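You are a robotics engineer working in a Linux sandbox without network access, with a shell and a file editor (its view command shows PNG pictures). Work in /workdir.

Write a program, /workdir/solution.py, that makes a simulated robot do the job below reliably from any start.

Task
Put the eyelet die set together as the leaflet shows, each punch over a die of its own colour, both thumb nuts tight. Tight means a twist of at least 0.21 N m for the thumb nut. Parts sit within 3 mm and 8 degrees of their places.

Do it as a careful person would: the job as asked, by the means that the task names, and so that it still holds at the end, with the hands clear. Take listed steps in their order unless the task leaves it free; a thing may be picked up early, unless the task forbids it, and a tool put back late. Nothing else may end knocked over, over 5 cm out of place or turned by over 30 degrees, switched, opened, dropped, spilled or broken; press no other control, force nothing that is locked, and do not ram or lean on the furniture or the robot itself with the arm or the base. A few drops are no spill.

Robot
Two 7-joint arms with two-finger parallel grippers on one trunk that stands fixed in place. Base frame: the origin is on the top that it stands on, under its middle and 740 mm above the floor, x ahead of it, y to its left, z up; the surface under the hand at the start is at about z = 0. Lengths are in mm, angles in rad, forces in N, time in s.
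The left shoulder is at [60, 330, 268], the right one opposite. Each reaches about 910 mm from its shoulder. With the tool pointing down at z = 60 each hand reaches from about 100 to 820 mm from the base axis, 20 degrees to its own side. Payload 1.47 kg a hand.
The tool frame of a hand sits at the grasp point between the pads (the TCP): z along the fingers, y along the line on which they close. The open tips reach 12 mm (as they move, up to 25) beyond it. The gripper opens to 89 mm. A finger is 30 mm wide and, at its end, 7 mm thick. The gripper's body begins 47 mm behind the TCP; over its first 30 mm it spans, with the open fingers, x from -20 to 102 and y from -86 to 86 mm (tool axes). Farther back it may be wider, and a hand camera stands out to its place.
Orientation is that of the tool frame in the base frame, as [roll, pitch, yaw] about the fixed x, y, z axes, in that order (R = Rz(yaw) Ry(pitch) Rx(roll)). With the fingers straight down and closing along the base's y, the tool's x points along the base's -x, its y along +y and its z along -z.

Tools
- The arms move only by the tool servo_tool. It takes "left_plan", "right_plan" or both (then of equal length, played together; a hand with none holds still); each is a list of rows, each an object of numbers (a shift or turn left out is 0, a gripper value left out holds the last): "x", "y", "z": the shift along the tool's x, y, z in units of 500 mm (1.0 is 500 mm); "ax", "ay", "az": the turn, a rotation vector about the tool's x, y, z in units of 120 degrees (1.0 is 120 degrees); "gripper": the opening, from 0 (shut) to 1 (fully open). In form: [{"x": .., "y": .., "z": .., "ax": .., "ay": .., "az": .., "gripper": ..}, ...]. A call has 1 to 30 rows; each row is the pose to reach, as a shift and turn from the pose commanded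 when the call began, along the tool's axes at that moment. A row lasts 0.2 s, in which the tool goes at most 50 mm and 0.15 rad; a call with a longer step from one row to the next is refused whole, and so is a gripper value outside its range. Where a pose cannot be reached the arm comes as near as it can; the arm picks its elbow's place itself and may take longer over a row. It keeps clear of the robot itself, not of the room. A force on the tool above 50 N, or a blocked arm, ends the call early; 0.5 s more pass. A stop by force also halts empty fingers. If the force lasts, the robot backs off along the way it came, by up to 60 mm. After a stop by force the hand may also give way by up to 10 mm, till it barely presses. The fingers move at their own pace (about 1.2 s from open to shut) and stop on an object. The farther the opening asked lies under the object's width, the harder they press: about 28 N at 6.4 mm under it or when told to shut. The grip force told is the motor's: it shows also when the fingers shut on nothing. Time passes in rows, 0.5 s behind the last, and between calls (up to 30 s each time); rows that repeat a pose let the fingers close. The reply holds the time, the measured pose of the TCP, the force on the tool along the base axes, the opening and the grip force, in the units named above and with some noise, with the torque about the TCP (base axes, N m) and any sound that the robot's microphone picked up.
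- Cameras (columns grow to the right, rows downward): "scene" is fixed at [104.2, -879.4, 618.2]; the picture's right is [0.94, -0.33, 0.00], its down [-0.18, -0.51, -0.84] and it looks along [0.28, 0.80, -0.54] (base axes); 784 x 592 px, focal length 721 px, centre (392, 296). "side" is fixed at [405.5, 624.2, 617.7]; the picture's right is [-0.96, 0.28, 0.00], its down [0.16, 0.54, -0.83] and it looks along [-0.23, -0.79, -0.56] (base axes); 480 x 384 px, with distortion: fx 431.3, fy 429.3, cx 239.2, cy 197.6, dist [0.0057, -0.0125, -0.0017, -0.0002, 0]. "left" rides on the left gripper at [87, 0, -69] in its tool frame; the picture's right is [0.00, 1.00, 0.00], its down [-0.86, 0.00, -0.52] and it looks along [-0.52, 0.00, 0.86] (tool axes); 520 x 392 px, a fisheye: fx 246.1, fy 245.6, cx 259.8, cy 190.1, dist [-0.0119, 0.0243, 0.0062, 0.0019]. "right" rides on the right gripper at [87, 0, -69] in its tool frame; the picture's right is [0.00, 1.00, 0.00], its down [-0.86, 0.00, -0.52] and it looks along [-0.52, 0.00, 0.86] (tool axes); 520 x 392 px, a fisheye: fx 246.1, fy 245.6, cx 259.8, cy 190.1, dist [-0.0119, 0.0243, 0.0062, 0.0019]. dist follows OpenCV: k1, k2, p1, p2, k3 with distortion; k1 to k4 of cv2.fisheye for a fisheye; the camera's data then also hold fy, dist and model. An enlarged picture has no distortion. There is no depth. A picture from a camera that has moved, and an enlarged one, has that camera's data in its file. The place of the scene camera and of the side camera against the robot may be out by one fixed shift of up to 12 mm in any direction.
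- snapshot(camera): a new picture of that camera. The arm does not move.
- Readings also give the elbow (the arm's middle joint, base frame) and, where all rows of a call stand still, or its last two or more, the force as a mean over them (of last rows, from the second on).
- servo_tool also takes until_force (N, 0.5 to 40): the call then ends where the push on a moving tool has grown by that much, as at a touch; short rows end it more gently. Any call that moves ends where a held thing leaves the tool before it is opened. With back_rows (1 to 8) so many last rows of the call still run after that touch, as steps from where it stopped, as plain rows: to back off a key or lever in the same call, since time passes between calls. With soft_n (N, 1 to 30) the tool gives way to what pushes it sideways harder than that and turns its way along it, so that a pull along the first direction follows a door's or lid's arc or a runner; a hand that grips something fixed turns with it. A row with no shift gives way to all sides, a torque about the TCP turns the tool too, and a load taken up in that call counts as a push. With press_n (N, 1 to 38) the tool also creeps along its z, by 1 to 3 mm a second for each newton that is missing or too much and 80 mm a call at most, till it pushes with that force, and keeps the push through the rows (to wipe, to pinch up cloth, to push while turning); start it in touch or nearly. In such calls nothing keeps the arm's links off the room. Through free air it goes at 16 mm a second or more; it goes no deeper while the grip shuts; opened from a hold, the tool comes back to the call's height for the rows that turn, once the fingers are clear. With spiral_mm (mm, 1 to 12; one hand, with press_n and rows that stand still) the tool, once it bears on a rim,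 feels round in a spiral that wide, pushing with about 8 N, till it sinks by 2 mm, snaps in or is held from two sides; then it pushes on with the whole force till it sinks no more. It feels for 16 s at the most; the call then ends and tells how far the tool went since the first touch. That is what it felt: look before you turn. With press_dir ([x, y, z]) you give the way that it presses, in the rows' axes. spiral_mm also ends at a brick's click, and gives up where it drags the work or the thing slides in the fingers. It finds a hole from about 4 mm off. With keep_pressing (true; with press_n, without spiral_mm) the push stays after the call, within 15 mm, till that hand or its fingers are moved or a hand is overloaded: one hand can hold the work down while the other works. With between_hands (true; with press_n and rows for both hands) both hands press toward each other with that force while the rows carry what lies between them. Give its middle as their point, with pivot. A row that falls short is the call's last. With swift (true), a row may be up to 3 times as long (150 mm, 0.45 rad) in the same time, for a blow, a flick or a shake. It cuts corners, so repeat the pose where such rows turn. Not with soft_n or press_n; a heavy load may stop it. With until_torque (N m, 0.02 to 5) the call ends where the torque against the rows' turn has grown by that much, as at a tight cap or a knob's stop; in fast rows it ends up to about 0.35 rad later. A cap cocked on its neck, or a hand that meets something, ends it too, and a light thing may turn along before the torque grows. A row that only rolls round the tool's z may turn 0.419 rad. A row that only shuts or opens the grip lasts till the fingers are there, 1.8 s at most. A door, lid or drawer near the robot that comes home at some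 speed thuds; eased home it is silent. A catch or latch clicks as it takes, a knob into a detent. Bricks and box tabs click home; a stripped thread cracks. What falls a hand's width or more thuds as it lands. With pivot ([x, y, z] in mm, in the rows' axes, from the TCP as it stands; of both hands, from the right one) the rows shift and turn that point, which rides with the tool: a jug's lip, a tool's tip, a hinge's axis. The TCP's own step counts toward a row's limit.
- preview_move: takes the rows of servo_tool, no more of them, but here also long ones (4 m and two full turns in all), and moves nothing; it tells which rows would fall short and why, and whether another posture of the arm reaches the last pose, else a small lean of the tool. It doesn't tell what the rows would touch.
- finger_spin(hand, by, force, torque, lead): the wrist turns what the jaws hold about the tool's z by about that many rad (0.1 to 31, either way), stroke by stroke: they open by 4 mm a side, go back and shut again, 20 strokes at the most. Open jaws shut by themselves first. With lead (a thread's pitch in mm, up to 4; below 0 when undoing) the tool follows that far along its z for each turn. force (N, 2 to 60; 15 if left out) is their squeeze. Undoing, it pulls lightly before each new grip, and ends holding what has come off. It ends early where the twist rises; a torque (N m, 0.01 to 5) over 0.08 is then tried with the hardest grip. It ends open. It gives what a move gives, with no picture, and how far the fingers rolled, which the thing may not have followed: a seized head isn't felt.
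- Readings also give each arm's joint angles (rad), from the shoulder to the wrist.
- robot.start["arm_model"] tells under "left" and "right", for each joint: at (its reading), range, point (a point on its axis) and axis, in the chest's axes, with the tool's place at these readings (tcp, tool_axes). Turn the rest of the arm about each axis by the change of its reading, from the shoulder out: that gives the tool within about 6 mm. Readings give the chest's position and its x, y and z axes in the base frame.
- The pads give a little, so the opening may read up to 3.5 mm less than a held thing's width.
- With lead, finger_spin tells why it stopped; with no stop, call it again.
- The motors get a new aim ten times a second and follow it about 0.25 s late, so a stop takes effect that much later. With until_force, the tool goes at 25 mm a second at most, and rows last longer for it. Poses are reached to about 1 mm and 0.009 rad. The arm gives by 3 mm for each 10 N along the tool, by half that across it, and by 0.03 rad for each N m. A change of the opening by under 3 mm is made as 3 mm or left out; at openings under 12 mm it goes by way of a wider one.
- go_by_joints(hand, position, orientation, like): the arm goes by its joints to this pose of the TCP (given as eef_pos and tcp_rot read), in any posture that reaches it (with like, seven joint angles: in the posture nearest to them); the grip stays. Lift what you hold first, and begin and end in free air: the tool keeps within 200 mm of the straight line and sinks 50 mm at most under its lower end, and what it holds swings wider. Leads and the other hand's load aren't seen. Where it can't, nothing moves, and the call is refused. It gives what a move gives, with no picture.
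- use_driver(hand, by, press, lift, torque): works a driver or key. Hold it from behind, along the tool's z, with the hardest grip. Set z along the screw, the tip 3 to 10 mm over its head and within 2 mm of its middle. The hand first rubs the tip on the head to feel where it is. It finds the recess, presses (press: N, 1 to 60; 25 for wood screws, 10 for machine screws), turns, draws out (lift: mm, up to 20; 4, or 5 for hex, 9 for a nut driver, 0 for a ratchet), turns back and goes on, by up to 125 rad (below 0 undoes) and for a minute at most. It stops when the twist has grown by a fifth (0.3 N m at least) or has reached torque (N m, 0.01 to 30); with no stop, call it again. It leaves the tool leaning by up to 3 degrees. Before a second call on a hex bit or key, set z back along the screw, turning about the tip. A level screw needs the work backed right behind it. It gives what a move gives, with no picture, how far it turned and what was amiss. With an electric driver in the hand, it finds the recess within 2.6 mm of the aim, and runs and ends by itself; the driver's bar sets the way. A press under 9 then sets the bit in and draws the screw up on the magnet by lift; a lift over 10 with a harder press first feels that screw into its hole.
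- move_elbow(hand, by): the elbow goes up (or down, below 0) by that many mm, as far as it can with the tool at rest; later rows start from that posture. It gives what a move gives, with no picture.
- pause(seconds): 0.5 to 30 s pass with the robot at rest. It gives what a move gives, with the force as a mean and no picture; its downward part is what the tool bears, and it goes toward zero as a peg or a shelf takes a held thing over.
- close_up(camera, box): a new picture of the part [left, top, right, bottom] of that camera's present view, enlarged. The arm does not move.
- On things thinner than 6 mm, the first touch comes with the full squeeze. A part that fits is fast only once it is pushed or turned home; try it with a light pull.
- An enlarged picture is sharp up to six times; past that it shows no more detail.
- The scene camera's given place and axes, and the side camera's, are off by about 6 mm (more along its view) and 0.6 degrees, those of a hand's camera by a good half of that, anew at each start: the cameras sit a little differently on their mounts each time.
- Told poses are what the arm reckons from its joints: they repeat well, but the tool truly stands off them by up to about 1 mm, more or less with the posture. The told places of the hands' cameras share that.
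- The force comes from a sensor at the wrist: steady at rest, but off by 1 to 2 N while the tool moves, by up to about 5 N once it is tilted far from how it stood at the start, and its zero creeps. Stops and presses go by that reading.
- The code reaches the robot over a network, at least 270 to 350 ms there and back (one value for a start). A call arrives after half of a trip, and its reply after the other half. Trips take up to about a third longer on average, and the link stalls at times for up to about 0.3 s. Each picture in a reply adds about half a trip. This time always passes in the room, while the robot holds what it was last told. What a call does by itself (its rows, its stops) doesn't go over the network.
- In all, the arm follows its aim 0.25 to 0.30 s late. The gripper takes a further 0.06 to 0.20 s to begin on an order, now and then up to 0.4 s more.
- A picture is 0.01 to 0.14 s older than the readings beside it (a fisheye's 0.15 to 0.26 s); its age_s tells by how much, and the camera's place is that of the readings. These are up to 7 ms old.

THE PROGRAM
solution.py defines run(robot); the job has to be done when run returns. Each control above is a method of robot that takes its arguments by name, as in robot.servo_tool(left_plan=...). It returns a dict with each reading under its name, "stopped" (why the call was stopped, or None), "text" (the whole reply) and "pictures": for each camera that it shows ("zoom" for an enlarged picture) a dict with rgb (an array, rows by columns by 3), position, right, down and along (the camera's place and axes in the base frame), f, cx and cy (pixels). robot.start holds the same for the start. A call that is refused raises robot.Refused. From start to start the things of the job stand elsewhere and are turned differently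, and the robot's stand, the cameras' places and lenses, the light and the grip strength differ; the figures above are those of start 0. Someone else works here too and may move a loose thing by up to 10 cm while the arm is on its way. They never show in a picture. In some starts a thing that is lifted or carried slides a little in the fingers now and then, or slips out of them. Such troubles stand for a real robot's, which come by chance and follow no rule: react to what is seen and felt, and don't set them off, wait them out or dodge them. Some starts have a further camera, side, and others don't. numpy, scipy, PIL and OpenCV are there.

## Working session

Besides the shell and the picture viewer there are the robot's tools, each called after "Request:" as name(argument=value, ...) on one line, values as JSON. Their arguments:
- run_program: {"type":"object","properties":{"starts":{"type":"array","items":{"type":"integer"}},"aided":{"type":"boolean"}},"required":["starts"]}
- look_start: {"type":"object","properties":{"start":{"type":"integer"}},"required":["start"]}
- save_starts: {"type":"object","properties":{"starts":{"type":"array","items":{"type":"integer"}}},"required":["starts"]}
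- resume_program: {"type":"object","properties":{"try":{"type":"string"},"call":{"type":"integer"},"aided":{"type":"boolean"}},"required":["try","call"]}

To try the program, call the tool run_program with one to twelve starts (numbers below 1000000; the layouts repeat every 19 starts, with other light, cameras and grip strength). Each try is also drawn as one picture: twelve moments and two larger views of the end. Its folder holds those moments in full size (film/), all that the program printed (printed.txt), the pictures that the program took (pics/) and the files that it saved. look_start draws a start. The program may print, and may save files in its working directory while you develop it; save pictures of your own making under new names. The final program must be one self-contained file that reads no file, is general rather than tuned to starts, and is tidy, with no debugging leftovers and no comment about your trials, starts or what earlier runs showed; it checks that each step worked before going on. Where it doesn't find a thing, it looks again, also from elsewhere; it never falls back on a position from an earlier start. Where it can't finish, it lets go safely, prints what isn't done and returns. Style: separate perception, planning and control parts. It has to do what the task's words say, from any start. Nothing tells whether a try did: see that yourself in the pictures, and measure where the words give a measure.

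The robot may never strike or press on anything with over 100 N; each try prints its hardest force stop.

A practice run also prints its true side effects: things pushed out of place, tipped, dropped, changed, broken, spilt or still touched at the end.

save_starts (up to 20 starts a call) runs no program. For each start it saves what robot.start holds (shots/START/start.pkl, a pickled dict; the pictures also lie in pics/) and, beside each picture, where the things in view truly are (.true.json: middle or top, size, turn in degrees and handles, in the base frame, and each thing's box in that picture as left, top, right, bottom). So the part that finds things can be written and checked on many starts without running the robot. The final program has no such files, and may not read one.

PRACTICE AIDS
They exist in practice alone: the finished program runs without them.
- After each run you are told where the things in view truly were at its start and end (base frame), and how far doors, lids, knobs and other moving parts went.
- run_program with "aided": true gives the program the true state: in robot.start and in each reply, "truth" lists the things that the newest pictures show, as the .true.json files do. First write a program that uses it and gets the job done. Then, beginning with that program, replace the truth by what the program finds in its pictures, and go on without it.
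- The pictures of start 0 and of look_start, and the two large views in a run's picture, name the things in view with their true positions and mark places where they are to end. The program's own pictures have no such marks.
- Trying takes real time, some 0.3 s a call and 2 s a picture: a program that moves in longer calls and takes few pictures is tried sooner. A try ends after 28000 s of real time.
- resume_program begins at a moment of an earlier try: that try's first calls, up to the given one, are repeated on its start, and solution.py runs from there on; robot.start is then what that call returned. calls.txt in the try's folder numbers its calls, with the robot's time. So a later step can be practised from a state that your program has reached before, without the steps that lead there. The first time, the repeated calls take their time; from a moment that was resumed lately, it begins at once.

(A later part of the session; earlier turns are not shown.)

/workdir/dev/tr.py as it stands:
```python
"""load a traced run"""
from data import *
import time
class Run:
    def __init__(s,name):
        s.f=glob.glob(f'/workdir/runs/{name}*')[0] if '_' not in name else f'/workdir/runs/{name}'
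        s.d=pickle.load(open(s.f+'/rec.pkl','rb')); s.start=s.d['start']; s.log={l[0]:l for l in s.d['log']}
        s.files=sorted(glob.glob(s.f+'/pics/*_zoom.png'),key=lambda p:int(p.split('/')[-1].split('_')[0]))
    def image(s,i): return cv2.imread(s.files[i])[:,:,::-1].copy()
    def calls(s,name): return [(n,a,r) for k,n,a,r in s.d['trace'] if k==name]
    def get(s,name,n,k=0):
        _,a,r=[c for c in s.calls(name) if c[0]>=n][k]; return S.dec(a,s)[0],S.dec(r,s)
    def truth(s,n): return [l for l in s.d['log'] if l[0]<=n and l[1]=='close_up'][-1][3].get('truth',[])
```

```bash
cd /workdir; cat src/42_grasps.py src/50_arm.py
```

```text
@dataclass(eq=False)
class Grip:
    """A part's pose in the tool frame, the width between the pads, and a cost for weakness."""

    shape: Shape
    held: np.ndarray
    width: float
    cost: float = 0.0
    fits_seat: bool = True

    def load(self):
        skin = apply(self.held, self.shape.skin)
        return Body(np.c_[skin, np.zeros(len(skin))])

    def body(self):
        return Body(np.vstack([hand_spheres(self.width), self.load.spheres]))


def held_across(shape, anchor, depth, x=0.0, lean=0.0):
    """The part's pose in the hand with a height of its axis so deep behind the finger tips."""
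    place = shift(x, 0, tip_reach(shape.grip_width) - depth)
    return place @ turn(Y, np.radians(lean)) @ turn(X, np.pi) @ shift(z=-anchor)


TURNING_GRIP = Grip(NUT, held_across(NUT, 3.0, 0.0), NUT.grip_width)
TURNING_GAP = NUT.grip_width + 12


def side_grips(shape):
    """Grips across the part, with its axis leaning in the plane of the pads."""
    low, high = shape.grip_span
    tip = tip_reach(shape.grip_width)
    contact = np.outer(np.arange(low + 0.25, high, 0.5), Z)
    anchors = {(low + high) / 2, max((low + high) / 2, high - 8)}
    leans = [0, 15, 30, 40, 50, 60, 75, 90, 105, 120, 135] if shape.is_round else [0, 15, 28]
    leans = sorted({sign * lean for lean in leans for sign in (-1, 1)})
    offsets, depths = np.arange(-3, 4) * 3.5, (2, 3.3, 5, 8, 12)
    for anchor, lean, x, depth in itertools.product(sorted(anchors), leans, offsets, depths):
        held = held_across(shape, anchor, depth, x, lean)
        points = apply(held, contact)
        inside = np.minimum(PAD_HALF_WIDTH - 1 - np.abs(points[:, 0]), tip - points[:, 2])
        hold = 0.5 * ramp(inside, 1, 4).sum()
        if hold > (4.4 if shape.is_round else 3.4):
            weakness = max(0.0, 1 - hold / min(high - low - 2.5, 18))
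            cost = 10 * weakness + 0.15 * abs(x) + 0.06 * abs(lean) + 0.05 * depth
            cost += 3 * (lean != 0 and not shape.is_round)
            yield Grip(shape, held, shape.grip_width, cost, shape is not NUT or lean == 0)


def end_grips(shape):
    """Grips on the two faces of a round part's thickest piece, for parts in a tight spot."""
    low, high = shape.grip_span
    radii = shape.profile[:, 0]
    neck = radii[radii < radii.max()].max(initial=0)
    depth = -(neck + 1.3) if neck else 3.0
    if radii.max() + depth > 2.5:
        for angle, x in itertools.product((-np.pi / 2, np.pi / 2), (0, -5, 5, -10, 10)):
            held = (shift(x, 0, tip_reach(high - low) - depth) @ turn(X, angle)
                    @ shift(z=-(low + high) / 2))
            yield Grip(shape, held, high - low, 20 + 0.3 * abs(x), False)


@functools.lru_cache(maxsize=None)
def grips_for(shape):
    """All the ways to hold a part, the best first."""
    grips = list(side_grips(shape))
    if shape.is_round:
        grips += end_grips(shape)
    elif shape is HOLDER:
        grips += [replace(grip, held=grip.held @ turn(Z, np.pi)) for grip in grips]
    return sorted(grips, key=lambda grip: grip.cost)


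def alike_poses(shape, frame):
    """The poses in which the part cannot be told from itself in this one."""
    if not shape.is_round:
        return frame @ turn(Z, circle_angles(1 if shape is HOLDER else 2))
    axis = frame[:3, 2]
    toward = Z if abs(axis[2]) < 0.995 else frame[:3, 0]
    frames = frame_along(axis, toward, frame[:3, 3]) @ turn(Z, circle_angles(24))
    if shape.has_equal_ends:
        return np.vstack([frames, frames @ shift(z=shape.height) @ turn(X, np.pi)])
    return frames


@dataclass
class Goals:
    """Poses in which a part may be let go, with the height it then falls and a cost for that."""

    places: np.ndarray
    drops: np.ndarray
    costs: np.ndarray

    @classmethod
    def above(cls, places, drops):
        lifted = np.vstack([shift(z=drop) @ places for drop in drops])
        return cls(lifted, np.repeat(drops, len(places)),
                   np.repeat(1.5 * np.arange(len(drops)), len(places)))


@dataclass
class Visit:
    """The hand at a low pose with its fingers open by the gap, and its way to travel height."""

    way: list
    gap: float
    drop: float
    cost: float

    @property
    def tool(self):
        return self.way[0]

    @property
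    def hover(self):
        return self.way[-1]


def ways_up(tool, body, may_slant):
    """Ways from a low pose to travel height: straight up, or first back along the fingers."""
    yield [tool, body.lifted(tool)]
    for back in (60, 130) if may_slant else ():
        free = shift(z=15) @ tool
        out = free @ shift(z=-back)
        yield [tool, free, out, body.lifted(out)]


def way_is_clear(arm, way, grip, gap, solids, least):
    """Whether the open hand, and the part in the closed one, can go along the way."""
    tools = np.stack([tool for a, b in zip(way, way[1:]) for tool in between(a, b, 9.0, 1.0)])
    return (hand_body(gap).clearance(tools, solids, least).min() >= least
            and grip.load.clearance(tools[1:], MAST[1:], 2).min() >= 2
            and np.isfinite(postures(arm, np.stack(way[1:]), solids)[1]).all())


def best_visit(arm, grip, goals, solids, part=None, margin=1.2):
    """The best way to let the part go at one of the goals, or to take it if it is handed in."""
    tools = goals.places @ inverse(grip.held)
    index = np.flatnonzero(tools[:, 2, 2] < -0.3)
    index = index[hand_body(grip.width).clearance(tools[index], [TABLE], margin) >= margin]
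    if not len(index):
        return None
    around = near_solids(solids, tools[0, :3, 3], 340)
    index = index[hand_body(grip.width).clearance(tools[index], around, margin) >= margin]
    least, openings = (margin + 1.3, ((14, 0), (8, 1))) if part else (margin + 0.3, ((7, 0),))
    options = []
    for opening, surcharge in openings:
        hand, own = hand_body(grip.width + opening), part.solids if part else []
        free = index[hand.clearance(tools[index], around + own, margin) >= margin]
        room = hand.clearance(shift(z=4) @ tools[free], around, 5.2)
        options += [(i, grip.width + opening, goals.costs[i] + surcharge + 1.5 * (5.2 - clear))
                    for i, clear in zip(free, room) if clear >= least]
    if not options:
        return None
    index, gaps, costs = map(np.array, zip(*options))
    joints, strain = postures(arm, tools[index], solids)
    costs += strain + 0.3 * effort(joints, arm.joints) + 2 * np.arccos(-tools[index, 2, 2].clip(-1))
    costs += 5 * out_of_sight(apply(goals.places[0], grip.shape.middle), tools[index], around)
    for k in np.argsort(costs)[:min(8, np.isfinite(costs).sum())]:
        for way in ways_up(tools[index[k]], grip.body, part is not None):
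            if way_is_clear(arm, way, grip, gaps[k], solids, least):
                return Visit(way, gaps[k], goals.drops[index[k]], costs[k] + 2 * (len(way) - 2))
    return None


@dataclass
class Transfer:
    """How a part is gripped and taken, and where it is put down if it does not go to its seat."""

    grip: Grip
    pick: Visit
    cost: float
    rest: np.ndarray = None


def plan_transfer(arm, part, grips, goals, solids, choices=8):
    """The best of the first few grips that can both take the part and let it go at a goal."""
    picks, transfers = Goals.above(alike_poses(part.shape, part.pose), [0.0]), []
    for grip in grips:
        if (goals.places @ inverse(grip.held))[:, 2, 2].min() > -0.3:
            continue
        pick = best_visit(arm, grip, picks, solids, part)
        place = pick and best_visit(arm, grip, goals, solids)
        if place:
            transfers.append(Transfer(grip, pick, grip.cost + pick.cost + place.cost))
        if len(transfers) == choices:
            break
    return min(transfers, key=lambda transfer: transfer.cost, default=None)


def plan_stroke(arm, grip, place, solids):
    """For a nut: its pose at the start of the longest clear clockwise turn, and that angle."""
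    places = alike_poses(NUT, place)[:24][::-1]
    tools = places @ inverse(grip.held)
    joints, costs = postures(arm, tools, solids)
    clear = hand_body(TURNING_GAP).clearance(shift(z=4) @ tools, solids, 5) >= 5
    clear &= np.isfinite(costs) & (np.abs(joints[:, 6]) < 2.5)
    goes_on = clear & np.roll(clear, -1) & (np.abs(np.roll(joints[:, 6], -1) - joints[:, 6]) < 1)
    lengths = [np.argmin(np.roll(goes_on, -first)) for first in range(len(places))]
    return places[np.argmax(lengths)], max(lengths) // 2 * np.pi / 6


def seat_goals(seat, shoe):
    return Goals.above(alike_poses(seat.shape, shoe @ seat.pose), seat.drops)


def plan_seating(arm, seat, bench, as_it_is):
    """How to let the held part go in its seat; if so wished, without turning it any more."""
    grip, solids, place = arm.grip, bench.obstacles(), bench.shoe @ seat.pose
    anyhow = seat_goals(seat, bench.shoe)
    if seat.shape is NUT:
        anyhow = Goals.above(plan_stroke(arm, grip, place, solids)[0][None], seat.drops)
    unturned = Goals.above(tool_over(place, 0.0, arm.pose, grip)[None] @ grip.held, seat.drops)
    return (as_it_is and (best_visit(arm, grip, unturned, solids)
                          or best_visit(arm, grip, unturned, solids, margin=0.2))
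            or best_visit(arm, grip, anyhow, solids)
            or best_visit(arm, grip, anyhow, solids, margin=0.2))


def rest_goals(shape, rest):
    may_topple = shape.is_round and rest[2, 2] > 0.9 and shape.height > 20
    return Goals.above(alike_poses(shape, rest), (0.8, 2.5, 4) if may_topple else (0.8, 5, 10, 16))


def stances(shape):
    """How the part may be left on the table, each with tool poses that it may need there."""
    if not shape.is_round:
        tool = inverse(grips_for(shape)[0].held)
        return [(stance, [stance @ tool]) for stance in turn(Z, circle_angles(8))]
    anchor = np.mean(shape.grip_span)
    leaning = inverse(np.stack([held_across(shape, anchor, 3, -7, 33),
                                held_across(shape, anchor, 3, 5, -55)]))
    upright = [(np.eye(4), np.vstack([way @ leaning for way in turn(Z, circle_angles(8))]))]
    if shape in (COLLAR, NUT):
        return upright
    on_side = Relief([]).settle(Thing(shape, turn(Y, np.pi / 2) @ shift(*-shape.middle)))
    lying = [(stance, stance @ turn(Z, [0, np.pi]) @ leaning)
             for stance in turn(Z, circle_angles(8)) @ on_side]
    return lying if shape in PUNCHES else upright + lying


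def resting_poses(shape, arms, solids):
    """For each stance, the part's pose at a handy place with room for it and for the hand."""
    spots = pose(position=grid(np.arange(150, 501, 16), np.arange(-320, 321, 16), [0]))
    around = [solid for solid in solids if solid is not TABLE]
    footprint = Body(np.c_[shape.skin, np.zeros(len(shape.skin))])
    scores, poses = [], []
    for stance, tools in stances(shape):
        room = footprint.clearance(spots @ stance, around, 40)
        index = np.repeat(np.flatnonzero(room > 6), len(tools))
        if not len(index):
            continue
        tools = spots[index] @ np.resize(tools, (len(index), 4, 4))
        merit = room[index] + 4 * hand_body(shape.grip_width + 14).clearance(tools, around, 12)
        merit -= 0.04 * norm(spots[index, :3, 3] - [320, 0, 0])
        best = np.argsort(-merit)[:200]
        strain = np.minimum([postures(arm, tools[best], solids)[1] for arm in arms], 50)
        merit = merit[best] - strain.min(0) - 0.1 * strain.max(0)
        scores.append(merit.max() + 100 * (stance[2, 2] > 0.9))
        poses.append(spots[index[best[merit.argmax()]]] @ stance)
    return [poses[index] for index in np.argsort(scores)[::-1]]


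def plan_move(arm, arms, part, seat, bench, stops):
    """The arm's next transfer of a part that gets to its seat with so many stops at most.

    From a stop on the table, any of the arms may take the part on.
    """
    shape, solids = part.shape, bench.obstacles(without=part)
    seating = [grip for grip in grips_for(shape) if grip.fits_seat]
    rests = resting_poses(shape, arms, solids) if stops else []

    @functools.cache
    def leads_on(index, stops):
        return any(onward(other, Thing(shape, rests[index]), fewer, 1)
                   for fewer in range(stops + 1) for other in arms)

    def onward(mover, thing, stops, choices):
        if stops == 0:
            goals = seat_goals(seat, bench.shoe)
            return plan_transfer(mover, thing, seating, goals, solids, choices)
        for index, rest in enumerate(rests):
            if leads_on(index, stops - 1):
                goals = rest_goals(shape, rest)
                first = plan_transfer(mover, thing, grips_for(shape), goals, solids, choices)
                if first:
                    return replace(first, rest=rest)
        return None

    return onward(arm, part, stops, 8)


def plan_lay_down(arm, rest, solids):
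    """Where and how to leave the part in the hand: in this pose if it can be, else as it comes."""
    grip = arm.grip
    rests = resting_poses(grip.shape, [arm], solids)
    for place in [rest] * (rest is not None) + rests:
        visit = best_visit(arm, grip, rest_goals(grip.shape, place), solids)
        if visit:
            return place, visit
    spot = rests[0][:3, 3] if rests else arm.pose[:3, 3]
    sunk = shift(*(spot - 500 * Z - apply(arm.pose @ grip.held, grip.shape.middle))) @ arm.pose
    tool = grip.body.lifted(sunk, 1.0)
    return tool @ grip.held, Visit([tool, grip.body.lifted(tool)], grip.width + 7, 0.0, 0.0)


def plan_drag(arm, part, solids):
    """The shut fingers' pose on a part's top, and the way that draws it into the open; or None."""
    skin = apply(part.pose, part.shape.skin)
    top = skin[skin[:, 2] > skin[:, 2].max() - 1.5].mean(0)
    walls = [solid for solid in solids if solid.corners()[:, 2].max() > skin[:, 2].min() + 3]
    headings, outline = direction(np.pi / 2, circle_angles(16)), Body(np.c_[skin, 0 * skin[:, 0]])
    room = sum(np.minimum(30, outline.clearance(pose(position=length * headings), walls, 30))
               for length in (7, 14, 21, 28))
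    tools = frame_along(-Z, headings, top + tip_reach(0) * Z)
    strain = postures(arm, tools, solids)[1]
    for way in 28 * headings[np.argsort(-room)[:4]]:
        clear = np.min([hand_body(0).clearance(shift(*(share * way)) @ tools, solids, 2)
                        for share in (0, 0.5, 1)], 0) >= 2
        costs = np.where(clear, strain - np.abs(headings @ way) / 7, np.inf)
        if np.isfinite(costs.min()):
            return tools[costs.argmin()], way
    return None


def tool_over(place, height, tool, grip):
    """The tool pose, nearest to this one, that has the held part square above the place."""
    heading = (inverse(place) @ tool @ grip.held)[:2, 0]
    spin = np.arctan2(heading[1], heading[0])
    if not grip.shape.is_round:
        spin = np.round(spin / np.pi) * np.pi
    return place @ shift(z=height) @ turn(Z, spin) @ inverse(grip.held)
# ======================================================================================
# Control
# ======================================================================================

class Setback(Exception):
    """A step did not go as planned; the job takes a new look and tries again."""


class OutOfReach(Setback):
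    """The arm has not got to where it was to go, but it has met nothing."""


def thinned(start, tools, step, step_angle):
    """The indices of as few of the finely spaced poses as keep each step within the limits."""
    kept, last = [], start
    for index, following in enumerate(tools[1:]):
        if differ(last, following, step, step_angle):
            kept.append(index)
            last = tools[index]
    return kept + [len(tools) - 1]


class Arm:
    """One arm with its gripper and its camera."""

    STEP, STEP_ANGLE, ROWS = 45.0, 0.14, 30
    SHIFT_UNIT, TURN_UNIT, GAP_UNIT = 500.0, 2 * np.pi / 3, 88.7
    TOUCH = 6.0

    def __init__(self, robot, side):
        self.robot, self.side = robot, side
        self.kinematics, self.camera = Kinematics(robot.start, side), Camera()
        outward = np.sign(self.kinematics.shoulder[1])
        self.park = frame_along(-Z, [1, outward, 0], (270, 750 * outward, 310))
        self.grip, self.troubles = None, []
        self.read(robot.start)

    @property
    def body(self):
        return self.grip.body if self.grip else hand_body(min(round(self.gap), FULL_GAP))

    @property
    def holds(self):
        return self.grip is not None and abs(self.gap - self.grip.width) < 3.5

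    def read(self, reply):
        def value(name):
            return np.array(reply[f"{self.side}_{name}"], float)

        rotation = Rotation.from_euler("xyz", value("tcp_rot")).as_matrix()
        self.pose, self.joints = pose(rotation, value("eef_pos")), value("joint angles")
        self.force, self.moment = value("ft_force"), value("moment")
        self.gap = float(value("finger_gap"))
        return reply["stopped"]

    def send(self, rows, gap=None, **options):
        """One call of the servo.  Returns whether a guard among the options ended it."""
        if gap is not None:
            rows[0]["gripper"] = min(gap / self.GAP_UNIT, 1.0)
        stopped = self.read(self.robot.servo_tool(**{f"{self.side}_plan": rows}, **options))
        if stopped and not (options and "asked" in stopped):
            raise Setback(stopped)
        return bool(stopped)

    def play(self, tools, **options):
        """One row for each pose.  Returns whether a guard ended the motion."""
        for first in range(0, len(tools), self.ROWS):
            changes = inverse(self.pose) @ np.stack(tools[first:first + self.ROWS])
            twists = np.hstack([changes[:, :3, 3] / self.SHIFT_UNIT,
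                                rotation_vector(changes) / self.TURN_UNIT])
            rows = [dict(zip(("x", "y", "z", "ax", "ay", "az"), row)) for row in twists.tolist()]
            if self.send(rows, **options):
                return True
            self.arrive(tools[first + len(rows) - 1])
        return False

    def arrive(self, goal):
        """Wait for an arm that lags behind."""
        for _ in range(3):
            if differ(self.pose, goal, 2, 0.015):
                self.send([{"x": 0.0}])
        if differ(self.pose, goal, 6, 0.05):
            self.troubles.append(goal)
            raise OutOfReach("the arm fell short")

    def move(self, *targets, step=STEP, **options):
        """Go in straight lines through the targets."""
        return self.play([tool for start, end in zip((self.pose,) + targets, targets)
                          for tool in between(start, end, step, self.STEP_ANGLE)], **options)

    def feel(self, target, step=5.0):
        """Go slowly toward the target; returns whether the hand met something on the way."""
        return self.move(target, step=step, until_force=self.TOUCH)

    def screw(self, angle, step, **options):
        """Follow a thread along the fingers' axis; returns whether a guard ended the turn."""
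        angles = np.linspace(0, angle, int(abs(angle) / step) + 2)[1:].tolist()
        return self.send([{"az": a / self.TURN_UNIT, "z": a * THREAD_LEAD / self.SHIFT_UNIT}
                          for a in angles], **options)

    def set_gap(self, gap):
        self.send([{"x": 0.0}], gap=gap)

    def follow(self, route):
        """Go along a planned route; an empty hand with much room makes large turns by joints."""
        if route.posture is not None and not self.grip:
            turning = np.abs(route.posture - self.joints)[[2, 6]] > (0.4, 1.2)
            if turning.any() and self.swing(route.tools[-1], route.posture):
                self.move(route.tools[-1])
                return
        tools = route.tools
        while len(tools):
            stops = thinned(self.pose, tools, self.STEP - 5, self.STEP_ANGLE - 0.01)[:self.ROWS - 4]
            self.move(*tools[stops])
            tools = tools[stops[-1] + 1:]

    def swing(self, tool, posture):
        """Go to the pose by the joints; returns whether the robot would."""
        angles = Rotation.from_matrix(tool[:3, :3]).as_euler("xyz")
        try:
            stopped = self.read(self.robot.go_by_joints(
                hand=self.side, position=tool[:3, 3].tolist(), orientation=angles.tolist(),
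                like=posture.tolist()))
        except self.robot.Refused:
            return False
        if stopped:
            raise Setback(stopped)
        return True

    def raise_elbow(self):
        """Bring an elbow that has sagged back up to where the plans take it to be."""
        upright, regular = self.kinematics.solve(self.pose[None])
        planned, actual = self.kinematics.chain(np.vstack([upright, self.joints]))[1][:, 3, 2]
        if regular[0] and planned - actual > 50:
            with contextlib.suppress(self.robot.Refused):
                self.read(self.robot.move_elbow(hand=self.side, by=planned - actual))

    def view(self, target, half_width):
        """An enlarged picture of the space around the target."""
        lens = self.robot.start["pictures"][self.side]
        sight = apply(inverse(self.pose @ CAMERA), target)
        angle = np.arctan2(norm(sight[:2]), sight[2])
        middle = np.array([lens["cx"], lens["cy"]]) + lens["f"] * angle * unit(sight[:2])
        half = lens["f"] * min(np.arctan2(half_width, norm(sight)), np.clip(0.9 - angle, 0.3, 0.65))
        middle = np.clip(middle, half, np.array(lens["rgb"].shape[1::-1]) - half)
        reply = self.robot.close_up(camera=self.side, box=[*(middle - half), *(middle + half)])
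        return View(reply["pictures"]["zoom"], self.pose, self.camera, norm(sight))
```

```bash
cd /workdir; cat src/60_job.py; cat src/25_robot_model.py; sed -n 1,293p src/20_shapes.py
```

```text
# ======================================================================================
# The job
# ======================================================================================

class Job:
    """The leaflet's steps in their order, each tried again after a setback."""

    ATTEMPTS, SURVEYS, ARM_CHANGE = 10, 5, 6.0
    SURVEY_ROWS, SURVEY_COLUMNS = (490, 300, 110), {"left": (410, 280, 150),
                                                    "right": (20, -110, -240, -370, -500)}

    def __init__(self, robot):
        self.worker = Worker(robot)
        self.bench, self.surveys, self.tight = self.worker.bench, 0, set()

    def persist(self, action, *arguments):
        """Repeat an action until it reports that it is done."""
        for _ in range(self.ATTEMPTS):
            try:
                self.worker.recover()
                if action(*arguments):
                    return True
            except (Setback, self.worker.arm.robot.Refused) as setback:
                print(f"Trying again: {setback}")
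        return False

    def survey(self):
        """Look over the whole bench with both hands; later surveys add views from elsewhere."""
        worker, bench, views = self.worker, self.bench, []
        if self.surveys == self.SURVEYS:
            return False
        self.surveys += 1
        for arm in worker.arms[::-1]:
            worker.use(arm)
            targets = [(x, y) for row, x in enumerate(self.SURVEY_ROWS)
                       for y in self.SURVEY_COLUMNS[arm.side][::(-1) ** row]]
            own = worker.sweep(targets, 1 if self.surveys == 1 else 2)
            if not own:
                raise Setback(f"the {arm.side} hand cannot get a look at the bench")
            arm.camera.balance(own)
            views += own
        if not bench.find_die_set(views, bench.AREA):
            raise Setback("the die shoe is not to be seen")
        for arm in worker.arms:
            if not any(self.calibrate(arm) for _ in range(3)):
                raise Setback(f"the {arm.side} camera could not be calibrated")
        bench.take_stock(views)
        return True

    def calibrate(self, arm):
        """Find out, once, how the arm's camera sits on its mount; returns whether it is known."""
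        if not arm.camera.is_calibrated:
            self.worker.use(arm)
            views = self.worker.look(self.bench.shoe[:3, 3] + 30 * Z, 300, 122, 5, varied=True)
            found = calibrate(arm.camera, self.bench.die_set, views) if len(views) > 2 else None
            if found and found.match > 0.45:
                arm.camera.is_calibrated, self.bench.shoe = True, found.pose
        return arm.camera.is_calibrated

    def choose(self, parts, seat, arms):
        """The part, the arm and the move that get the seat filled best, or None."""
        for stops in range(3):
            options = [(part, arm, plan_move(arm, self.worker.arms, part, seat, self.bench, stops))
                       for part in parts for arm in arms]
            costs = [move.cost + self.ARM_CHANGE * (arm is not self.worker.arm) if move else np.inf
                     for _, arm, move in options]
            if min(costs) < np.inf:
                return options[np.argmin(costs)]
        return None

    def fill(self, seat):
        """Bring a part one move nearer to the seat; returns whether it is in."""
        worker, bench = self.worker, self.bench
        if worker.unchecked is seat and worker.check_seat(seat):
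            return True
        if not bench.candidates(seat):
            self.survey()
            return False
        part = self.go_and_see(seat)
        if off_seat(part, seat, bench.shoe) < 2:
            bench.note_filled(seat)
            return True
        choice = self.choose([part], seat, [worker.arm])
        if choice is None:
            worker.drag(part)
            return False
        move = choice[-1]
        worker.pick(part, move)
        if move.rest is not None:
            worker.put_down(move.rest)
            return False
        worker.set_in(seat)
        if not worker.check_seat(seat):
            raise Setback(f"the {seat.shape.name} is not down in its seat")
        return True

    def go_and_see(self, seat):
        """Bring the better arm to the best part for the seat; returns it as seen from close by."""
        worker, bench = self.worker, self.bench
        parts = bench.candidates(seat)
        nearest = min(worker.arms, key=lambda arm: norm(arm.kinematics.shoulder - parts[0].centre))
        expected, arm, _ = self.choose(parts, seat, worker.arms) or (parts[0], nearest, None)
        worker.use(arm)
        views = worker.look_closely(expected, 3)
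        part = bench.inspect(expected, views) if len(views) > 1 else None
        if part is None:
            bench.forget(expected)
            if is_convincing(expected):
                worker.disturbed.append(expected.centre)
            raise Setback(f"there is no {seat.shape.name} to be seen where one was expected")
        return part

    def fasten(self):
        """Bring the nuts down evenly, so that the plate does not tip, and tighten them by turns."""
        first, second = NUT_SEATS
        for seat, clearance in ((first, 1.0), (second, -1.5), (first, -1.5)):
            if not self.persist(self.worker.run_nut, seat, clearance):
                return
        for seat in (first, second, first):
            self.tight.discard(seat)
            if self.persist(self.worker.tighten, seat):
                self.tight.add(seat)

    def work(self):
        if not self.persist(self.survey):
            return
        for step in STEPS:
            for seat in step * 2:
                if seat not in self.bench.filled:
                    self.persist(self.fill, seat)
            if any(seat not in self.bench.filled for seat in step):
                return
        self.fasten()

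    def leave(self):
        for arm in self.worker.arms:
            self.worker.park(arm)
        return True

    def report(self):
        for seat in SEATS:
            if seat not in self.bench.filled:
                print(f"Not done: the {seat.shape.name} at {seat.place[0]} mm is not in place.")
            elif seat.shape is NUT and seat not in self.tight:
                print(f"Not done: the thumb nut at {seat.place[0]} mm is not tight.")
        if len(self.tight) == len(NUT_SEATS):
            print("The die set is together and both nuts are tight.")


def run(robot):
    job = Job(robot)
    try:
        job.work()
    finally:
        job.worker.disturbed.clear()
        job.persist(job.leave)
        job.report()
CAMERA = shift(87, 0, -69) @ turn(Y, -0.543) @ turn(Z, np.pi / 2)
FULL_GAP = 88.0
PAD_HALF_WIDTH, PAD_LENGTH = 16.0, 41.0


def tip_reach(gap):
    """How far the finger tips stand beyond the grasp point; the fingers swing on 55 mm links."""
    return np.sqrt(55.0 ** 2 - (gap / 2 - 9) ** 2) - 30


def gripper_at(tool, gap):
    """The solids of the gripper that stand in its own camera's sight."""
    tip, face = tip_reach(gap), gap / 2
    solids = [box((-24, 31), (-56, 56), (-120, -46))]
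    for side in (-1, 1):
        pad, back, links = np.sort(side * (face + np.array([[0, 6.5], [6.5, 17], [0, 45]])))
        solids += [box((-PAD_HALF_WIDTH, PAD_HALF_WIDTH), pad, (tip - PAD_LENGTH, tip)),
                   box((-9, 9), back, (tip - 55, tip - 8)),
                   box((-16, 16), links, (-60, tip - PAD_LENGTH))]
    return [solid.moved(tool) for solid in solids]


def hand_spheres(gap):
    """Rows of x, y, z and radius that cover the gripper and its camera in the tool frame."""
    tip, face = tip_reach(gap), gap / 2
    joint = np.array([0, face + 10.5, tip - 47.5])
    knuckle = [0, np.interp(gap, [0, 27, 45, 88], [47, 61, 68, 81]),
               np.interp(gap, [0, 27, 45, 88], [-45, -51, -56, -75])]
    inner_link = np.linspace(joint, [0, 15, -60], 3)[:, None] + np.outer([-9, 0, 9], X)
    mirrored = [
        (grid([-16, -8, 0, 8, 16], [face, face + 6.5], [tip]), 0.0),
        (grid(np.linspace(-13, 13, 5), [face + 3.25], tip - np.r_[3.25, 10, 18, 27, 37]), 3.25),
        (grid([-4, 4], [face + 9.5], tip - np.arange(12, 45, 8)), 4.5),
        (inner_link.reshape(-1, 3), 7.0),
        (np.linspace(joint, knuckle, 4)[1:], 8.5),
        (np.linspace(knuckle, [0, 45, -92], 3)[1:], 10.0),
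        (grid([-11, 3, 17], [8, 25, 42], [-59]), 12.5),
        (grid([1], [0.1, 24], [-84, -108]), 32.0),
        (grid([0], [16], [-132, -156]), 38.0),
        (grid([-48], [9], [-91, -103, -115]), 12.0),
        (np.array([[81, 7, -80], [95, 7, -75], [105, 7, -90], [91, 7, -97]]), 9.0),
    ]
    central = [
        (np.linspace([38, 0, -128], [80, 0, -96], 4), 15.0),
        (grid([0], [0], [-180, -210, -240]), 45.0),
        (np.array([[0, -42, -175]]), 17.0),
    ]
    parts = mirrored + [(points * [1, -1, 1], radius) for points, radius in mirrored] + central
    spheres = np.vstack([np.c_[points, np.full(len(points), radius)] for points, radius in parts])
    spheres[:, 3] += 0.03 * np.clip(-20 - spheres[:, 2], 0, 200)
    return spheres


TABLE = box((-60, 900), (-1200, 1200), (-100, 0), floor=True)
WALL = box((690, 900), (-1200, 1200), (0, 1000))
MAST = [cylinder(48, (0, 100)), box((-115, 80), (-26, 26), (95, 124)),
        bar((15, 0, 120), (-60, 0, 700), 26)]
TRUNK = MAST + [cylinder(radius, z, 60, y) for y in (-330, 330)
                for radius, z in ((66, (0, 14)), (52, (0, 330)))]
SHOULDERS = [cylinder(radius, z, 60, y) for y in (-330, 330)
             for radius, z in ((66, (90, 190)), (85, (190, 620)))]
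BACKDROP = box((0, 200), (-900, 900), (0, 312)).moved(shift(x=490) @ turn(Y, np.pi / 6))
HEADROOM = box((-60, 900), (-1200, 1200), (-100, 110), floor=True)
TRAVEL_HEIGHT = 132.0
# ======================================================================================
# Models
# ======================================================================================

def rim(radius, z, x=0.0, y=0.0):
    """A level circle as rows of a point and the short piece of edge that it stands for."""
    count = int(np.clip(4 * radius, 12, 48))
    spokes = radius * direction(np.pi / 2, circle_angles(count))
    return np.hstack([spokes + [x, y, z], np.cross(Z, spokes) * 2 * np.pi / count])


def line(start, end, spacing):
    start, end = np.asarray(start, float), np.asarray(end, float)
    count = max(2, int(norm(end - start) / spacing))
    piece = (end - start) / count
    return np.hstack([start + np.outer(np.arange(count) + 0.5, piece), np.tile(piece, (count, 1))])


def top_edges(solid, spacing=4.0):
    corners = apply(solid.frame, solid.half * [[-1, -1, 1], [1, -1, 1], [1, 1, 1], [-1, 1, 1]])
    return np.vstack([line(a, b, spacing) for a, b in zip(corners, np.roll(corners, 1, 0))])


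def lower_edges(solid, eye, spacing=4.0):
    """The lower edges of those sides of a box that are turned to the eye."""
    corners = apply(solid.frame, solid.half * [[-1, -1, -1], [1, -1, -1], [1, 1, -1], [-1, 1, -1]])
    return [line(a, b, spacing) for a, b in zip(corners, np.roll(corners, 1, 0))
            if unit(np.cross(Z, b - a)) @ (eye - a) > 0.15 * abs(eye[2] - a[2])]


def hidden(solids, eye, points, margin):
    result = np.zeros(len(points), bool)
    for solid in solids:
        result |= solid.hides(eye, points, margin)
    return result


@dataclass(eq=False)
class Shape:
    """A kind of thing: the solids that fill it, its edges, and points that show its colour.

    Mantles are upright cones (x, y, radius, z, radius, z) and slabs are boxes; which of their
    edges show depends on the view.  Holes are (x, y, radius, z of the floor).  Round parts have a profile of (radius, z) corners.
    A part is gripped across its grip width, somewhere within the heights of its grip span.
    """

    name: str
    colour: str
    solids: list
    edges: np.ndarray
    core: np.ndarray
    mantles: list = field(default_factory=list)
    slabs: list = field(default_factory=list)
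    holes: list = field(default_factory=list)
    profile: np.ndarray = None
    grip_width: float = 0.0
    grip_span: tuple = (0.0, 0.0)

    def hull(self):
        return np.vstack([solid.corners() for solid in self.solids])

    def skin(self):
        """Points all over a part."""
        if not self.is_round:
            spans = zip(self.hull.min(0), self.hull.max(0), (17, 3, 2))
            return grid(*(np.linspace(*span) for span in spans))
        rings = np.vstack([np.linspace(a, b, int(abs(b[1] - a[1]) / 7) + 2)
                           for a, b in zip(self.profile, self.profile[1:])])
        return np.vstack([radius * direction(np.pi / 2, circle_angles(2 * int(radius / 2 + 2)))
                          + z * Z for radius, z in np.unique(rings, axis=0)])

    def height(self):
        return self.hull[:, 2].max()

    @property
    def middle(self):
        return Z * self.height / 2

    def reach(self):
        return norm(self.hull - self.middle).max()

    @property
    def is_round(self):
        return self.profile is not None

    @property
    def has_equal_ends(self):
        return self.is_round and len(self.profile) == 2

    def outline(self, eye):
        """The edges that an eye at this place in the shape's frame can see."""
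        edges = [self.edges] + [edge for slab in self.slabs for edge in lower_edges(slab, eye)]
        for x, y, low_radius, low, high_radius, high in self.mantles:
            away = eye[:2] - [x, y]
            radius = low_radius + (high_radius - low_radius) * (eye[2] - low) / (high - low)
            if abs(radius) < norm(away):
                spread = np.arccos(radius / norm(away)) * np.array([-1, 1])
                for side in direction(np.pi / 2, np.arctan2(away[1], away[0]) + spread):
                    edges.append(line([x, y, low] + low_radius * side,
                                      [x, y, high] + high_radius * side,
                                      1.5 if self.is_round else 5.0))
        edges = np.vstack(edges)
        return edges[~hidden(self.solids, eye, edges[:, :3], -0.45)]


@dataclass(eq=False)
class Thing:
    """A shape at a pose, with the share of its edges and of its colour that pictures showed.

    The evidence sums up, in mm of edge, what spoke for it less what spoke against it.
    """

    shape: Shape
    pose: np.ndarray
    match: float = 0.0
    tint: float = 0.0
    evidence: float = 0.0

    @property
    def centre(self):
        return apply(self.pose, self.shape.middle)

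    @property
    def solids(self):
        return [solid.moved(self.pose) for solid in self.shape.solids]


def solids_of(things):
    return [solid for thing in things for solid in thing.solids]


def turned(name, colour, profile, rims, grip_span, bore=0.0):
    """A round part from the (radius, z) corners of its outside and its visible (radius, z) rims."""
    profile = np.array(profile, float)
    sides = [(a, b) for a, b in zip(profile, profile[1:]) if b[1] > a[1]]
    solids = [cylinder((a[0] + b[0]) / 2, (a[1], b[1])) for a, b in sides]
    edges = np.vstack([rim(*circle) for circle in rims])
    core = np.vstack([rim((min(a[0], b[0]) + (bore or 0.2 * a[0])) / 2, z)[::3, :3] for a, b in sides
                      if b[1] - a[1] > 8 for z in np.arange(a[1] + 3, b[1] - 1, 5)])
    mantles = [(0, 0, *a, *b) for a, b in sides if b[1] - a[1] > 3]
    return Shape(name, colour, solids, edges, core, mantles, profile=profile,
                 grip_width=2 * profile[:, 0].max(), grip_span=grip_span)


def sleeve(name, colour, radius, bore, height):
    return turned(name, colour, [(radius, 0), (radius, height)],
                  grid([radius, bore], [0, height]), (0, height), bore)


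def plate(name, colour, length, width, height, holes):
    """A flat part with (x, y, radius) holes."""
    body = box((-length / 2, length / 2), (-width / 2, width / 2), (0, height))
    core = grid(np.linspace(-0.45, 0.45, 14) * length, np.array([-0.3, 0.0, 0.3]) * width, [height])
    for x, y, radius in holes:
        core = core[norm(core[:, :2] - [x, y]) > radius + 2]
    edges = np.vstack([top_edges(body)] + [rim(radius, height, x, y) for x, y, radius in holes])
    return Shape(name, colour, [body], edges, core, slabs=[body], grip_width=width,
                 grip_span=(0, height))


def board(name, length, width, rails, holes=()):
    """A wooden board with rails given by their spans, and (x, y, radius, z) holes in the rails."""
    solids = [box((-length / 2, length / 2), (-width / 2, width / 2), (0, 9), floor=True)]
    solids += [box(*spans, floor=True) for spans in rails]
    edges = [top_edges(solid) for solid in solids] + [rim(r, z, x, y) for x, y, r, z in holes]
    core = grid(np.linspace(-0.46, 0.46, 7) * length, np.linspace(-0.46, 0.46, 7) * width, [9])
    return Shape(name, "wood", solids, np.vstack(edges), core,
                 holes=[(*hole[:3], 9) for hole in holes])


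HOLES, POSTS, ROW = (-39, -13, 13, 39), (-75, 75), -2.5
PINS, PIN_ROW = (-34, 34), 32.5


def die_shoe():
    shoe = plate("die shoe", "slate", 200, 95, 20, [(x, ROW, 6.3) for x in HOLES])
    for x in POSTS:
        shoe.solids += [cylinder(8, (20, 103), x, ROW), cylinder(4, (103, 120.5), x, ROW)]
        shoe.mantles += [(x, ROW, 8, 30, 8, 101), (x, ROW, 4, 106, 4, 119)]
        shoe.edges = np.vstack([shoe.edges, rim(3.2, 120.5, x, ROW)])
    for x in PINS:
        shoe.solids.append(cylinder(3, (20, 31), x, PIN_ROW))
        shoe.edges = np.vstack([shoe.edges, rim(2.6, 31, x, PIN_ROW)])
    return shoe


def heel_board():
    """The board with the heels, where the things of the job next door begin."""
    rails = [((x - 16, x + 16), (-80, 80), (9, 20)) for x in (-46, 46)]
    shape = board("heel board", 178, 178, rails)
    for x, y in grid([-46, 46], [-46, 46]):
        shape.solids.append(box((x - 28, x + 28), (y - 32, y + 32), (18, 28)))
        shape.edges = np.vstack([shape.edges, rim(2.8, 26, x, y - 14), rim(2.8, 26, x, y + 14)])
        shape.core = shape.core[np.abs(shape.core[:, :2] - [x, y]).max(1) > 29]
    return shape


def leaflet(width=425.0, length=312.0):
    """A leaflet on its stand, leaning back along x from its lower edge."""
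    face = turn(Y, -np.pi / 3)
    sheet = box((0, length), (-width / 2, width / 2), (-3, 1.5)).moved(face)
    stand = box((8, 200), (-width / 2, width / 2), (0, 3))
    core = grid([6], np.linspace(-0.48, 0.48, 16) * width, [1])
    return Shape("leaflet", "paper", [sheet, stand], top_edges(sheet, 8.0), apply(face, core))


DIE_BODY, DIE_RIMS = [(5.9, 0), (5.9, 10), (10, 10), (10, 22)], [(5.4, 0), (10, 10), (9.7, 22)]
PUNCH_HEAD, PUNCH_RIMS = [(4.95, 32), (9, 32), (9, 44)], [(9, 32), (8.7, 44)]
EYELET_DIE = turned("eyelet die", "silver", DIE_BODY + [(3.5, 22), (2, 26)],
                    DIE_RIMS + [(3.5, 22), (1.9, 26)], (10, 22))
HOOK_DIE = turned("hook die", "gold", DIE_BODY + [(7.5, 22), (7.5, 24)],
                  DIE_RIMS + [(7.5, 24), (5, 24)], (10, 22))
EYELET_PUNCH = turned("eyelet punch", "silver", [(1, 0), (4.95, 7)] + PUNCH_HEAD,
                      PUNCH_RIMS, (32, 44))
HOOK_PUNCH = turned("hook punch", "gold", [(3.5, 0), (4.95, 1.8)] + PUNCH_HEAD,
                    PUNCH_RIMS + [(4, 0.5)], (32, 44))
SPRING = sleeve("spring", "red", 13.5, 8.6, 44)
COLLAR = sleeve("collar", "white", 13, 8.4, 10)
NUT = sleeve("thumb nut", "black", 14.75, 4.3, 15)
FENCE = plate("edge fence", "green", 110, 14, 16, [(x, 0, 3.5) for x in PINS])
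STRIKER = plate("striker plate", "black", 190, 42, 8, [(x, 0, 8.7) for x in POSTS])
HOLDER = plate("punch holder", "blue", 190, 42, 14,
               [(x, 0, 8.3) for x in POSTS] + [(x, 0, 5.2) for x in HOLES[:3]])
SHOE, HEEL_BOARD, LEAFLET = die_shoe(), heel_board(), leaflet()
RACK = board("plate rack", 208, 188, [((x - 6, x + 6), (-88, 88), (9, 21)) for x in (-45, 45)])
TOOL_BOARD = board("tool board", 208, 188,
                   [((-96, -66), (-88, 88), (9, 19)), ((-43, -13), (-88, 88), (9, 33))],
                   [(x, y, radius, z) for x, radius, z in ((-81, 6.3, 19), (-28, 5.3, 33))
                    for y in (-66, -22, 22, 66)])
PUNCHES, PLATES = (EYELET_PUNCH, HOOK_PUNCH), (HOLDER, STRIKER, FENCE)
ROUND_PARTS = (EYELET_DIE, HOOK_DIE, *PUNCHES, SPRING, COLLAR, NUT)


@dataclass(frozen=True)
class Seat:
    """Where a part belongs, in the shoe's frame.

    Its foot meets the hole or the post at the entry height.  It may be let go from any of the
    drops above its place, the first being the best.
    """

    shape: Shape
    place: tuple
    entry: float
    drops: tuple

    @property
    def pose(self):
        return shift(*self.place)

    @property
    def depth(self):
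        return self.entry - self.place[2]


def row_of_seats(shapes, xs, y, z, entry, drops):
    return tuple(Seat(shape, (x, y, z), entry, drops) for shape, x in zip(shapes, xs))


STEPS = (
    row_of_seats([EYELET_DIE] * 2 + [HOOK_DIE] * 2, HOLES, ROW, 10, 20, (0.3, 2, 4, 5.5)),
    row_of_seats([FENCE], [0], PIN_ROW, 20, 31, (0.3, 3)),
    row_of_seats([SPRING] * 2, POSTS, ROW, 20, 120.5, (0.5, 8, 16, 26, 40)),
    row_of_seats([HOLDER], [0], ROW, 64, 120.5, (0.3, 3)),
    row_of_seats([EYELET_PUNCH] * 2 + [HOOK_PUNCH] * 2, HOLES, ROW, 46, 78, (0.5, 4, 8, 13, 18, 22)),
    row_of_seats([STRIKER], [0], ROW, 90, 120.5, (0.3, 3)),
    row_of_seats([COLLAR] * 2, POSTS, ROW, 98, 120.5, (0.3, 3, 6)),
    row_of_seats([NUT] * 2, POSTS, ROW, 114.5, 120.5, (-2,)),
)
SEATS = tuple(itertools.chain(*STEPS))
NUT_SEATS, COLLAR_TOP, THREAD_LEAD = STEPS[-1], 108.0, 1.25 / (2 * np.pi)


@functools.lru_cache(maxsize=None)
def assembled(seats):
    """The shoe with parts in these seats, as one shape; nuts may be anywhere on their studs."""
    shape = replace(SHOE, solids=list(SHOE.solids), mantles=list(SHOE.mantles),
                    slabs=list(SHOE.slabs))
    for seat in seats:
        part, (x, y, z) = seat.shape, seat.place
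        if part is NUT:
            shape.solids.append(cylinder(NUT.grip_width / 2, (COLLAR_TOP, z + NUT.height), x, y))
            continue
        shape.solids += Thing(part, seat.pose).solids
        shape.edges = np.vstack([shape.edges, part.edges + [x, y, z, 0, 0, 0]])
        shape.mantles += [tuple(np.add(mantle, [x, y, 0, z, 0, z])) for mantle in part.mantles]
        shape.slabs += [slab.moved(seat.pose) for slab in part.slabs]
    shape.core = shape.core[~hidden(shape.solids[1:], 5000 * Z, shape.core, 2.0)]
    return shape
```

```bash
cd /workdir; cat dev/t_ins.py; python3 dev/t_ins.py 036_start43 485 525 'striker' | cut -c1-220; ls runs | tail -12
```

```text
from tr import *
run,a,b,name=sys.argv[1],int(sys.argv[2]),int(sys.argv[3]),sys.argv[4]
R=Run(run)
for n in range(a,b):
    _,nm,kw,r=R.log[n]
    if nm=='close_up' or not isinstance(r,dict): continue
    side='left' if 'left_plan' in kw or kw.get('hand')=='left' else 'right'
    T={t['name']:t for t in r.get('truth',[])}; p=T.get(name,{}); s=T.get('die shoe',{})
    P=S.pose(S.Rotation.from_euler('xyz',r[side+'_tcp_rot']).as_matrix(),r[side+'_eef_pos'])
    print(n,len(kw.get(side+'_plan',[])),'*' if r['stopped'] else ' ',r[side+'_eef_pos'],'F',r[side+'_ft_force'],'M',r[side+'_moment'],'g',r[side+'_finger_force'],'|',p.get('centre'),p.get('foot_top_z'),p.get('yaw'),p.get('tilt'),'|',s.get('centre'),s.get('yaw'))
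485 1   [154.5, -134.1, 151.5] F [-0.3, -0.7, -4.7] M [0.12, -0.04, -0.03] g 27.9 | None None None None | [151.0, -132.0, 60.0] 0.0
487 2   [154.5, -53.6, 152.2] F [-0.6, -0.5, -4.5] M [0.1, -0.09, -0.03] g 27.6 | None None None None | [151.0, -132.0, 60.0] 0.0
489 2   [154.6, -134.0, 150.5] F [-0.1, -0.7, -4.5] M [0.08, -0.02, -0.04] g 27.4 | None None None None | [151.0, -132.0, 60.0] 0.0
490 2   [155.5, -134.4, 148.2] F [-0.3, -0.6, -4.9] M [0.09, -0.06, -0.03] g 27.4 | None None None None | [151.0, -132.0, 60.0] 0.0
491 14 * [155.1, -134.6, 126.9] F [-0.4, -0.3, -4.9] M [0.12, -0.02, -0.06] g 27.6 | None None None None | [151.0, -132.0, 60.0] 0.0
492 2   [155.1, -134.6, 129.0] F [-4.8, -0.6, -6.2] M [0.11, 0.03, -0.04] g 27.7 | None None None None | [151.0, -132.0, 60.0] 0.0
493 1   [154.9, -134.6, 130.5] F [-0.7, -0.4, -4.7] M [0.11, 0.0, -0.05] g 27.7 | None None None None | [151.0, -132.0, 60.0] 0.0
494 7 * [154.2, -134.6, 118.2] F [-0.2, -1.0, -3.5] M [0.11, 0.06, -0.02] g 27.8 | None None None None | [151.0, -132.0, 60.0] 0.0
495 1   [154.2, -134.1, 121.1] F [-0.6, -1.5, -5.0] M [0.12, -0.07, -0.07] g 27.7 | None None None None | [151.0, -132.0, 60.0] 0.0
496 1   [155.3, -133.9, 121.6] F [-7.3, -1.4, -5.1] M [0.06, 0.18, -0.06] g 28.1 | None None None None | [151.0, -132.0, 60.0] 0.0
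497 4 * [155.2, -133.9, 120.2] F [-3.5, -3.4, -2.4] M [0.02, 0.04, -0.28] g 27.4 | None None None None | [151.0, -132.0, 60.0] 0.0
498 1   [155.2, -133.9, 122.2] F [-7.8, -1.6, -5.9] M [0.08, 0.15, -0.01] g 27.9 | None None None None | [151.0, -132.0, 60.0] 0.0
499 1   [155.8, -134.6, 123.0] F [-10.4, 0.1, -7.1] M [0.09, 0.17, -0.02] g 28.3 | None None None None | [152.0, -132.0, 60.0] 0.0
500 4 * [155.9, -134.5, 122.7] F [-0.2, -0.6, -4.9] M [0.11, 0.0, -0.04] g 27.3 | None None None None | [152.0, -132.0, 60.0] 0.0
501 2   [155.8, -135.1, 126.1] F [-0.3, -0.7, -5.4] M [0.12, -0.05, -0.04] g 27.6 | None None None None | [152.0, -132.0, 60.0] 0.0
502 1   [156.0, -134.3, 124.9] F [-7.1, -0.7, -4.4] M [0.14, -0.01, -0.03] g 28.0 | None None None None | [152.0, -132.0, 60.0] 0.0
503 5 * [156.1, -134.6, 123.3] F [-4.0, -1.7, -4.9] M [0.11, 0.18, -0.05] g 27.9 | None None None None | [152.0, -132.0, 60.0] 0.0
504 2   [156.0, -135.0, 125.6] F [-7.3, -0.2, -7.4] M [0.12, 0.1, -0.03] g 27.8 | None None None None | [152.0, -132.0, 60.0] 0.0
505 1   [156.4, -135.1, 126.0] F [-13.4, -0.8, -7.2] M [0.1, 0.24, -0.03] g 28.2 | None None None None | [152.0, -132.0, 60.0] 0.0
506 1   [156.5, -135.1, 126.1] F [-13.1, -0.9, -7.0] M [0.1, 0.29, -0.01] g 27.7 | None None None None | [152.0, -132.0, 60.0] 0.0
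507 6 * [156.9, -134.9, 125.8] F [-0.5, 0.0, -5.4] M [0.2, -0.1, -0.14] g 27.3 | None None None None | [153.0, -132.0, 60.0] 0.0
508 2   [156.8, -135.3, 129.4] F [0.0, -0.5, -4.9] M [0.12, 0.03, -0.05] g 28.2 | None None None None | [153.0, -132.0, 60.0] 0.0
509 1   [157.3, -134.8, 128.4] F [-7.3, -1.0, -4.0] M [0.15, 0.04, -0.02] g 28.1 | None None None None | [153.0, -132.0, 60.0] 0.0
510 7 * [157.3, -134.6, 125.8] F [-3.7, -1.0, -4.1] M [0.18, 0.0, -0.01] g 27.3 | None None None None | [153.0, -132.0, 60.0] 0.0
511 2   [156.9, -134.9, 127.6] F [-7.9, -0.4, -6.7] M [0.11, 0.04, -0.08] g 27.7 | None None None None | [153.0, -132.0, 60.0] 0.0
512 1   [158.8, -135.1, 129.0] F [-13.0, -1.1, -6.4] M [0.18, 0.32, -0.07] g 27.6 | None None None None | [154.0, -132.0, 60.0] 0.0
513 7 * [159.0, -134.5, 128.1] F [-0.3, -0.9, -4.8] M [0.14, -0.06, -0.03] g 27.6 | None None None None | [155.0, -132.0, 60.0] 0.0
514 2   [158.9, -134.8, 130.9] F [-0.5, -0.5, -5.1] M [0.08, -0.08, -0.04] g 27.6 | None None None None | [155.0, -132.0, 60.0] 0.0
515 1   [159.4, -134.5, 131.0] F [-4.6, 0.3, -5.9] M [0.13, -0.03, -0.12] g 27.1 | None None None None | [155.0, -132.0, 60.0] 0.0
516 8 * [159.8, -134.3, 131.8] F [-2.9, -0.8, -3.9] M [0.12, -0.01, -0.03] g 27.7 | None None None None | [155.0, -132.0, 60.0] 0.0
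517 1   [159.5, -134.6, 134.4] F [-0.2, -0.9, -5.0] M [0.14, -0.04, -0.03] g 27.2 | None None None None | [155.0, -132.0, 60.0] 0.0
518 1   [160.9, -135.0, 134.9] F [-0.4, -0.7, -4.8] M [0.11, -0.06, -0.04] g 27.8 | None None None None | [155.0, -132.0, 60.0] 0.0
519 9 * [160.0, -134.7, 131.8] F [-3.6, -1.2, -4.3] M [0.12, 0.07, -0.05] g 27.9 | None None None None | [155.0, -132.0, 60.0] 0.0
520 1   [161.3, -135.1, 134.9] F [-0.6, -0.7, -5.2] M [0.11, -0.08, -0.03] g 28.1 | None None None None | [155.0, -132.0, 60.0] 0.0
521 1   [160.1, -135.1, 134.7] F [-0.3, -0.8, -4.9] M [0.12, -0.05, -0.03] g 28.0 | None None None None | [155.0, -132.0, 60.0] 0.0
522 9 * [159.4, -134.8, 126.2] F [-0.7, -1.0, -5.1] M [0.14, -0.02, -0.02] g 27.5 | None None None None | [155.0, -132.0, 60.0] 0.0
523 1   [159.4, -135.0, 128.4] F [-3.7, 0.0, -5.5] M [0.1, 0.02, -0.03] g 27.4 | None None None None | [155.0, -132.0, 60.0] 0.0
524 1   [159.4, -135.0, 128.4] F [-3.7, 0.0, -5.3] M [0.09, 0.01, -0.03] g 27.7 | None None None None | [155.0, -132.0, 60.0] 0.0
034_start29
034_start30
034_start31
034_start33
034_start34
034_start37
035_start30
036_start38
036_start41
036_start43
036_start45
036_start49
```

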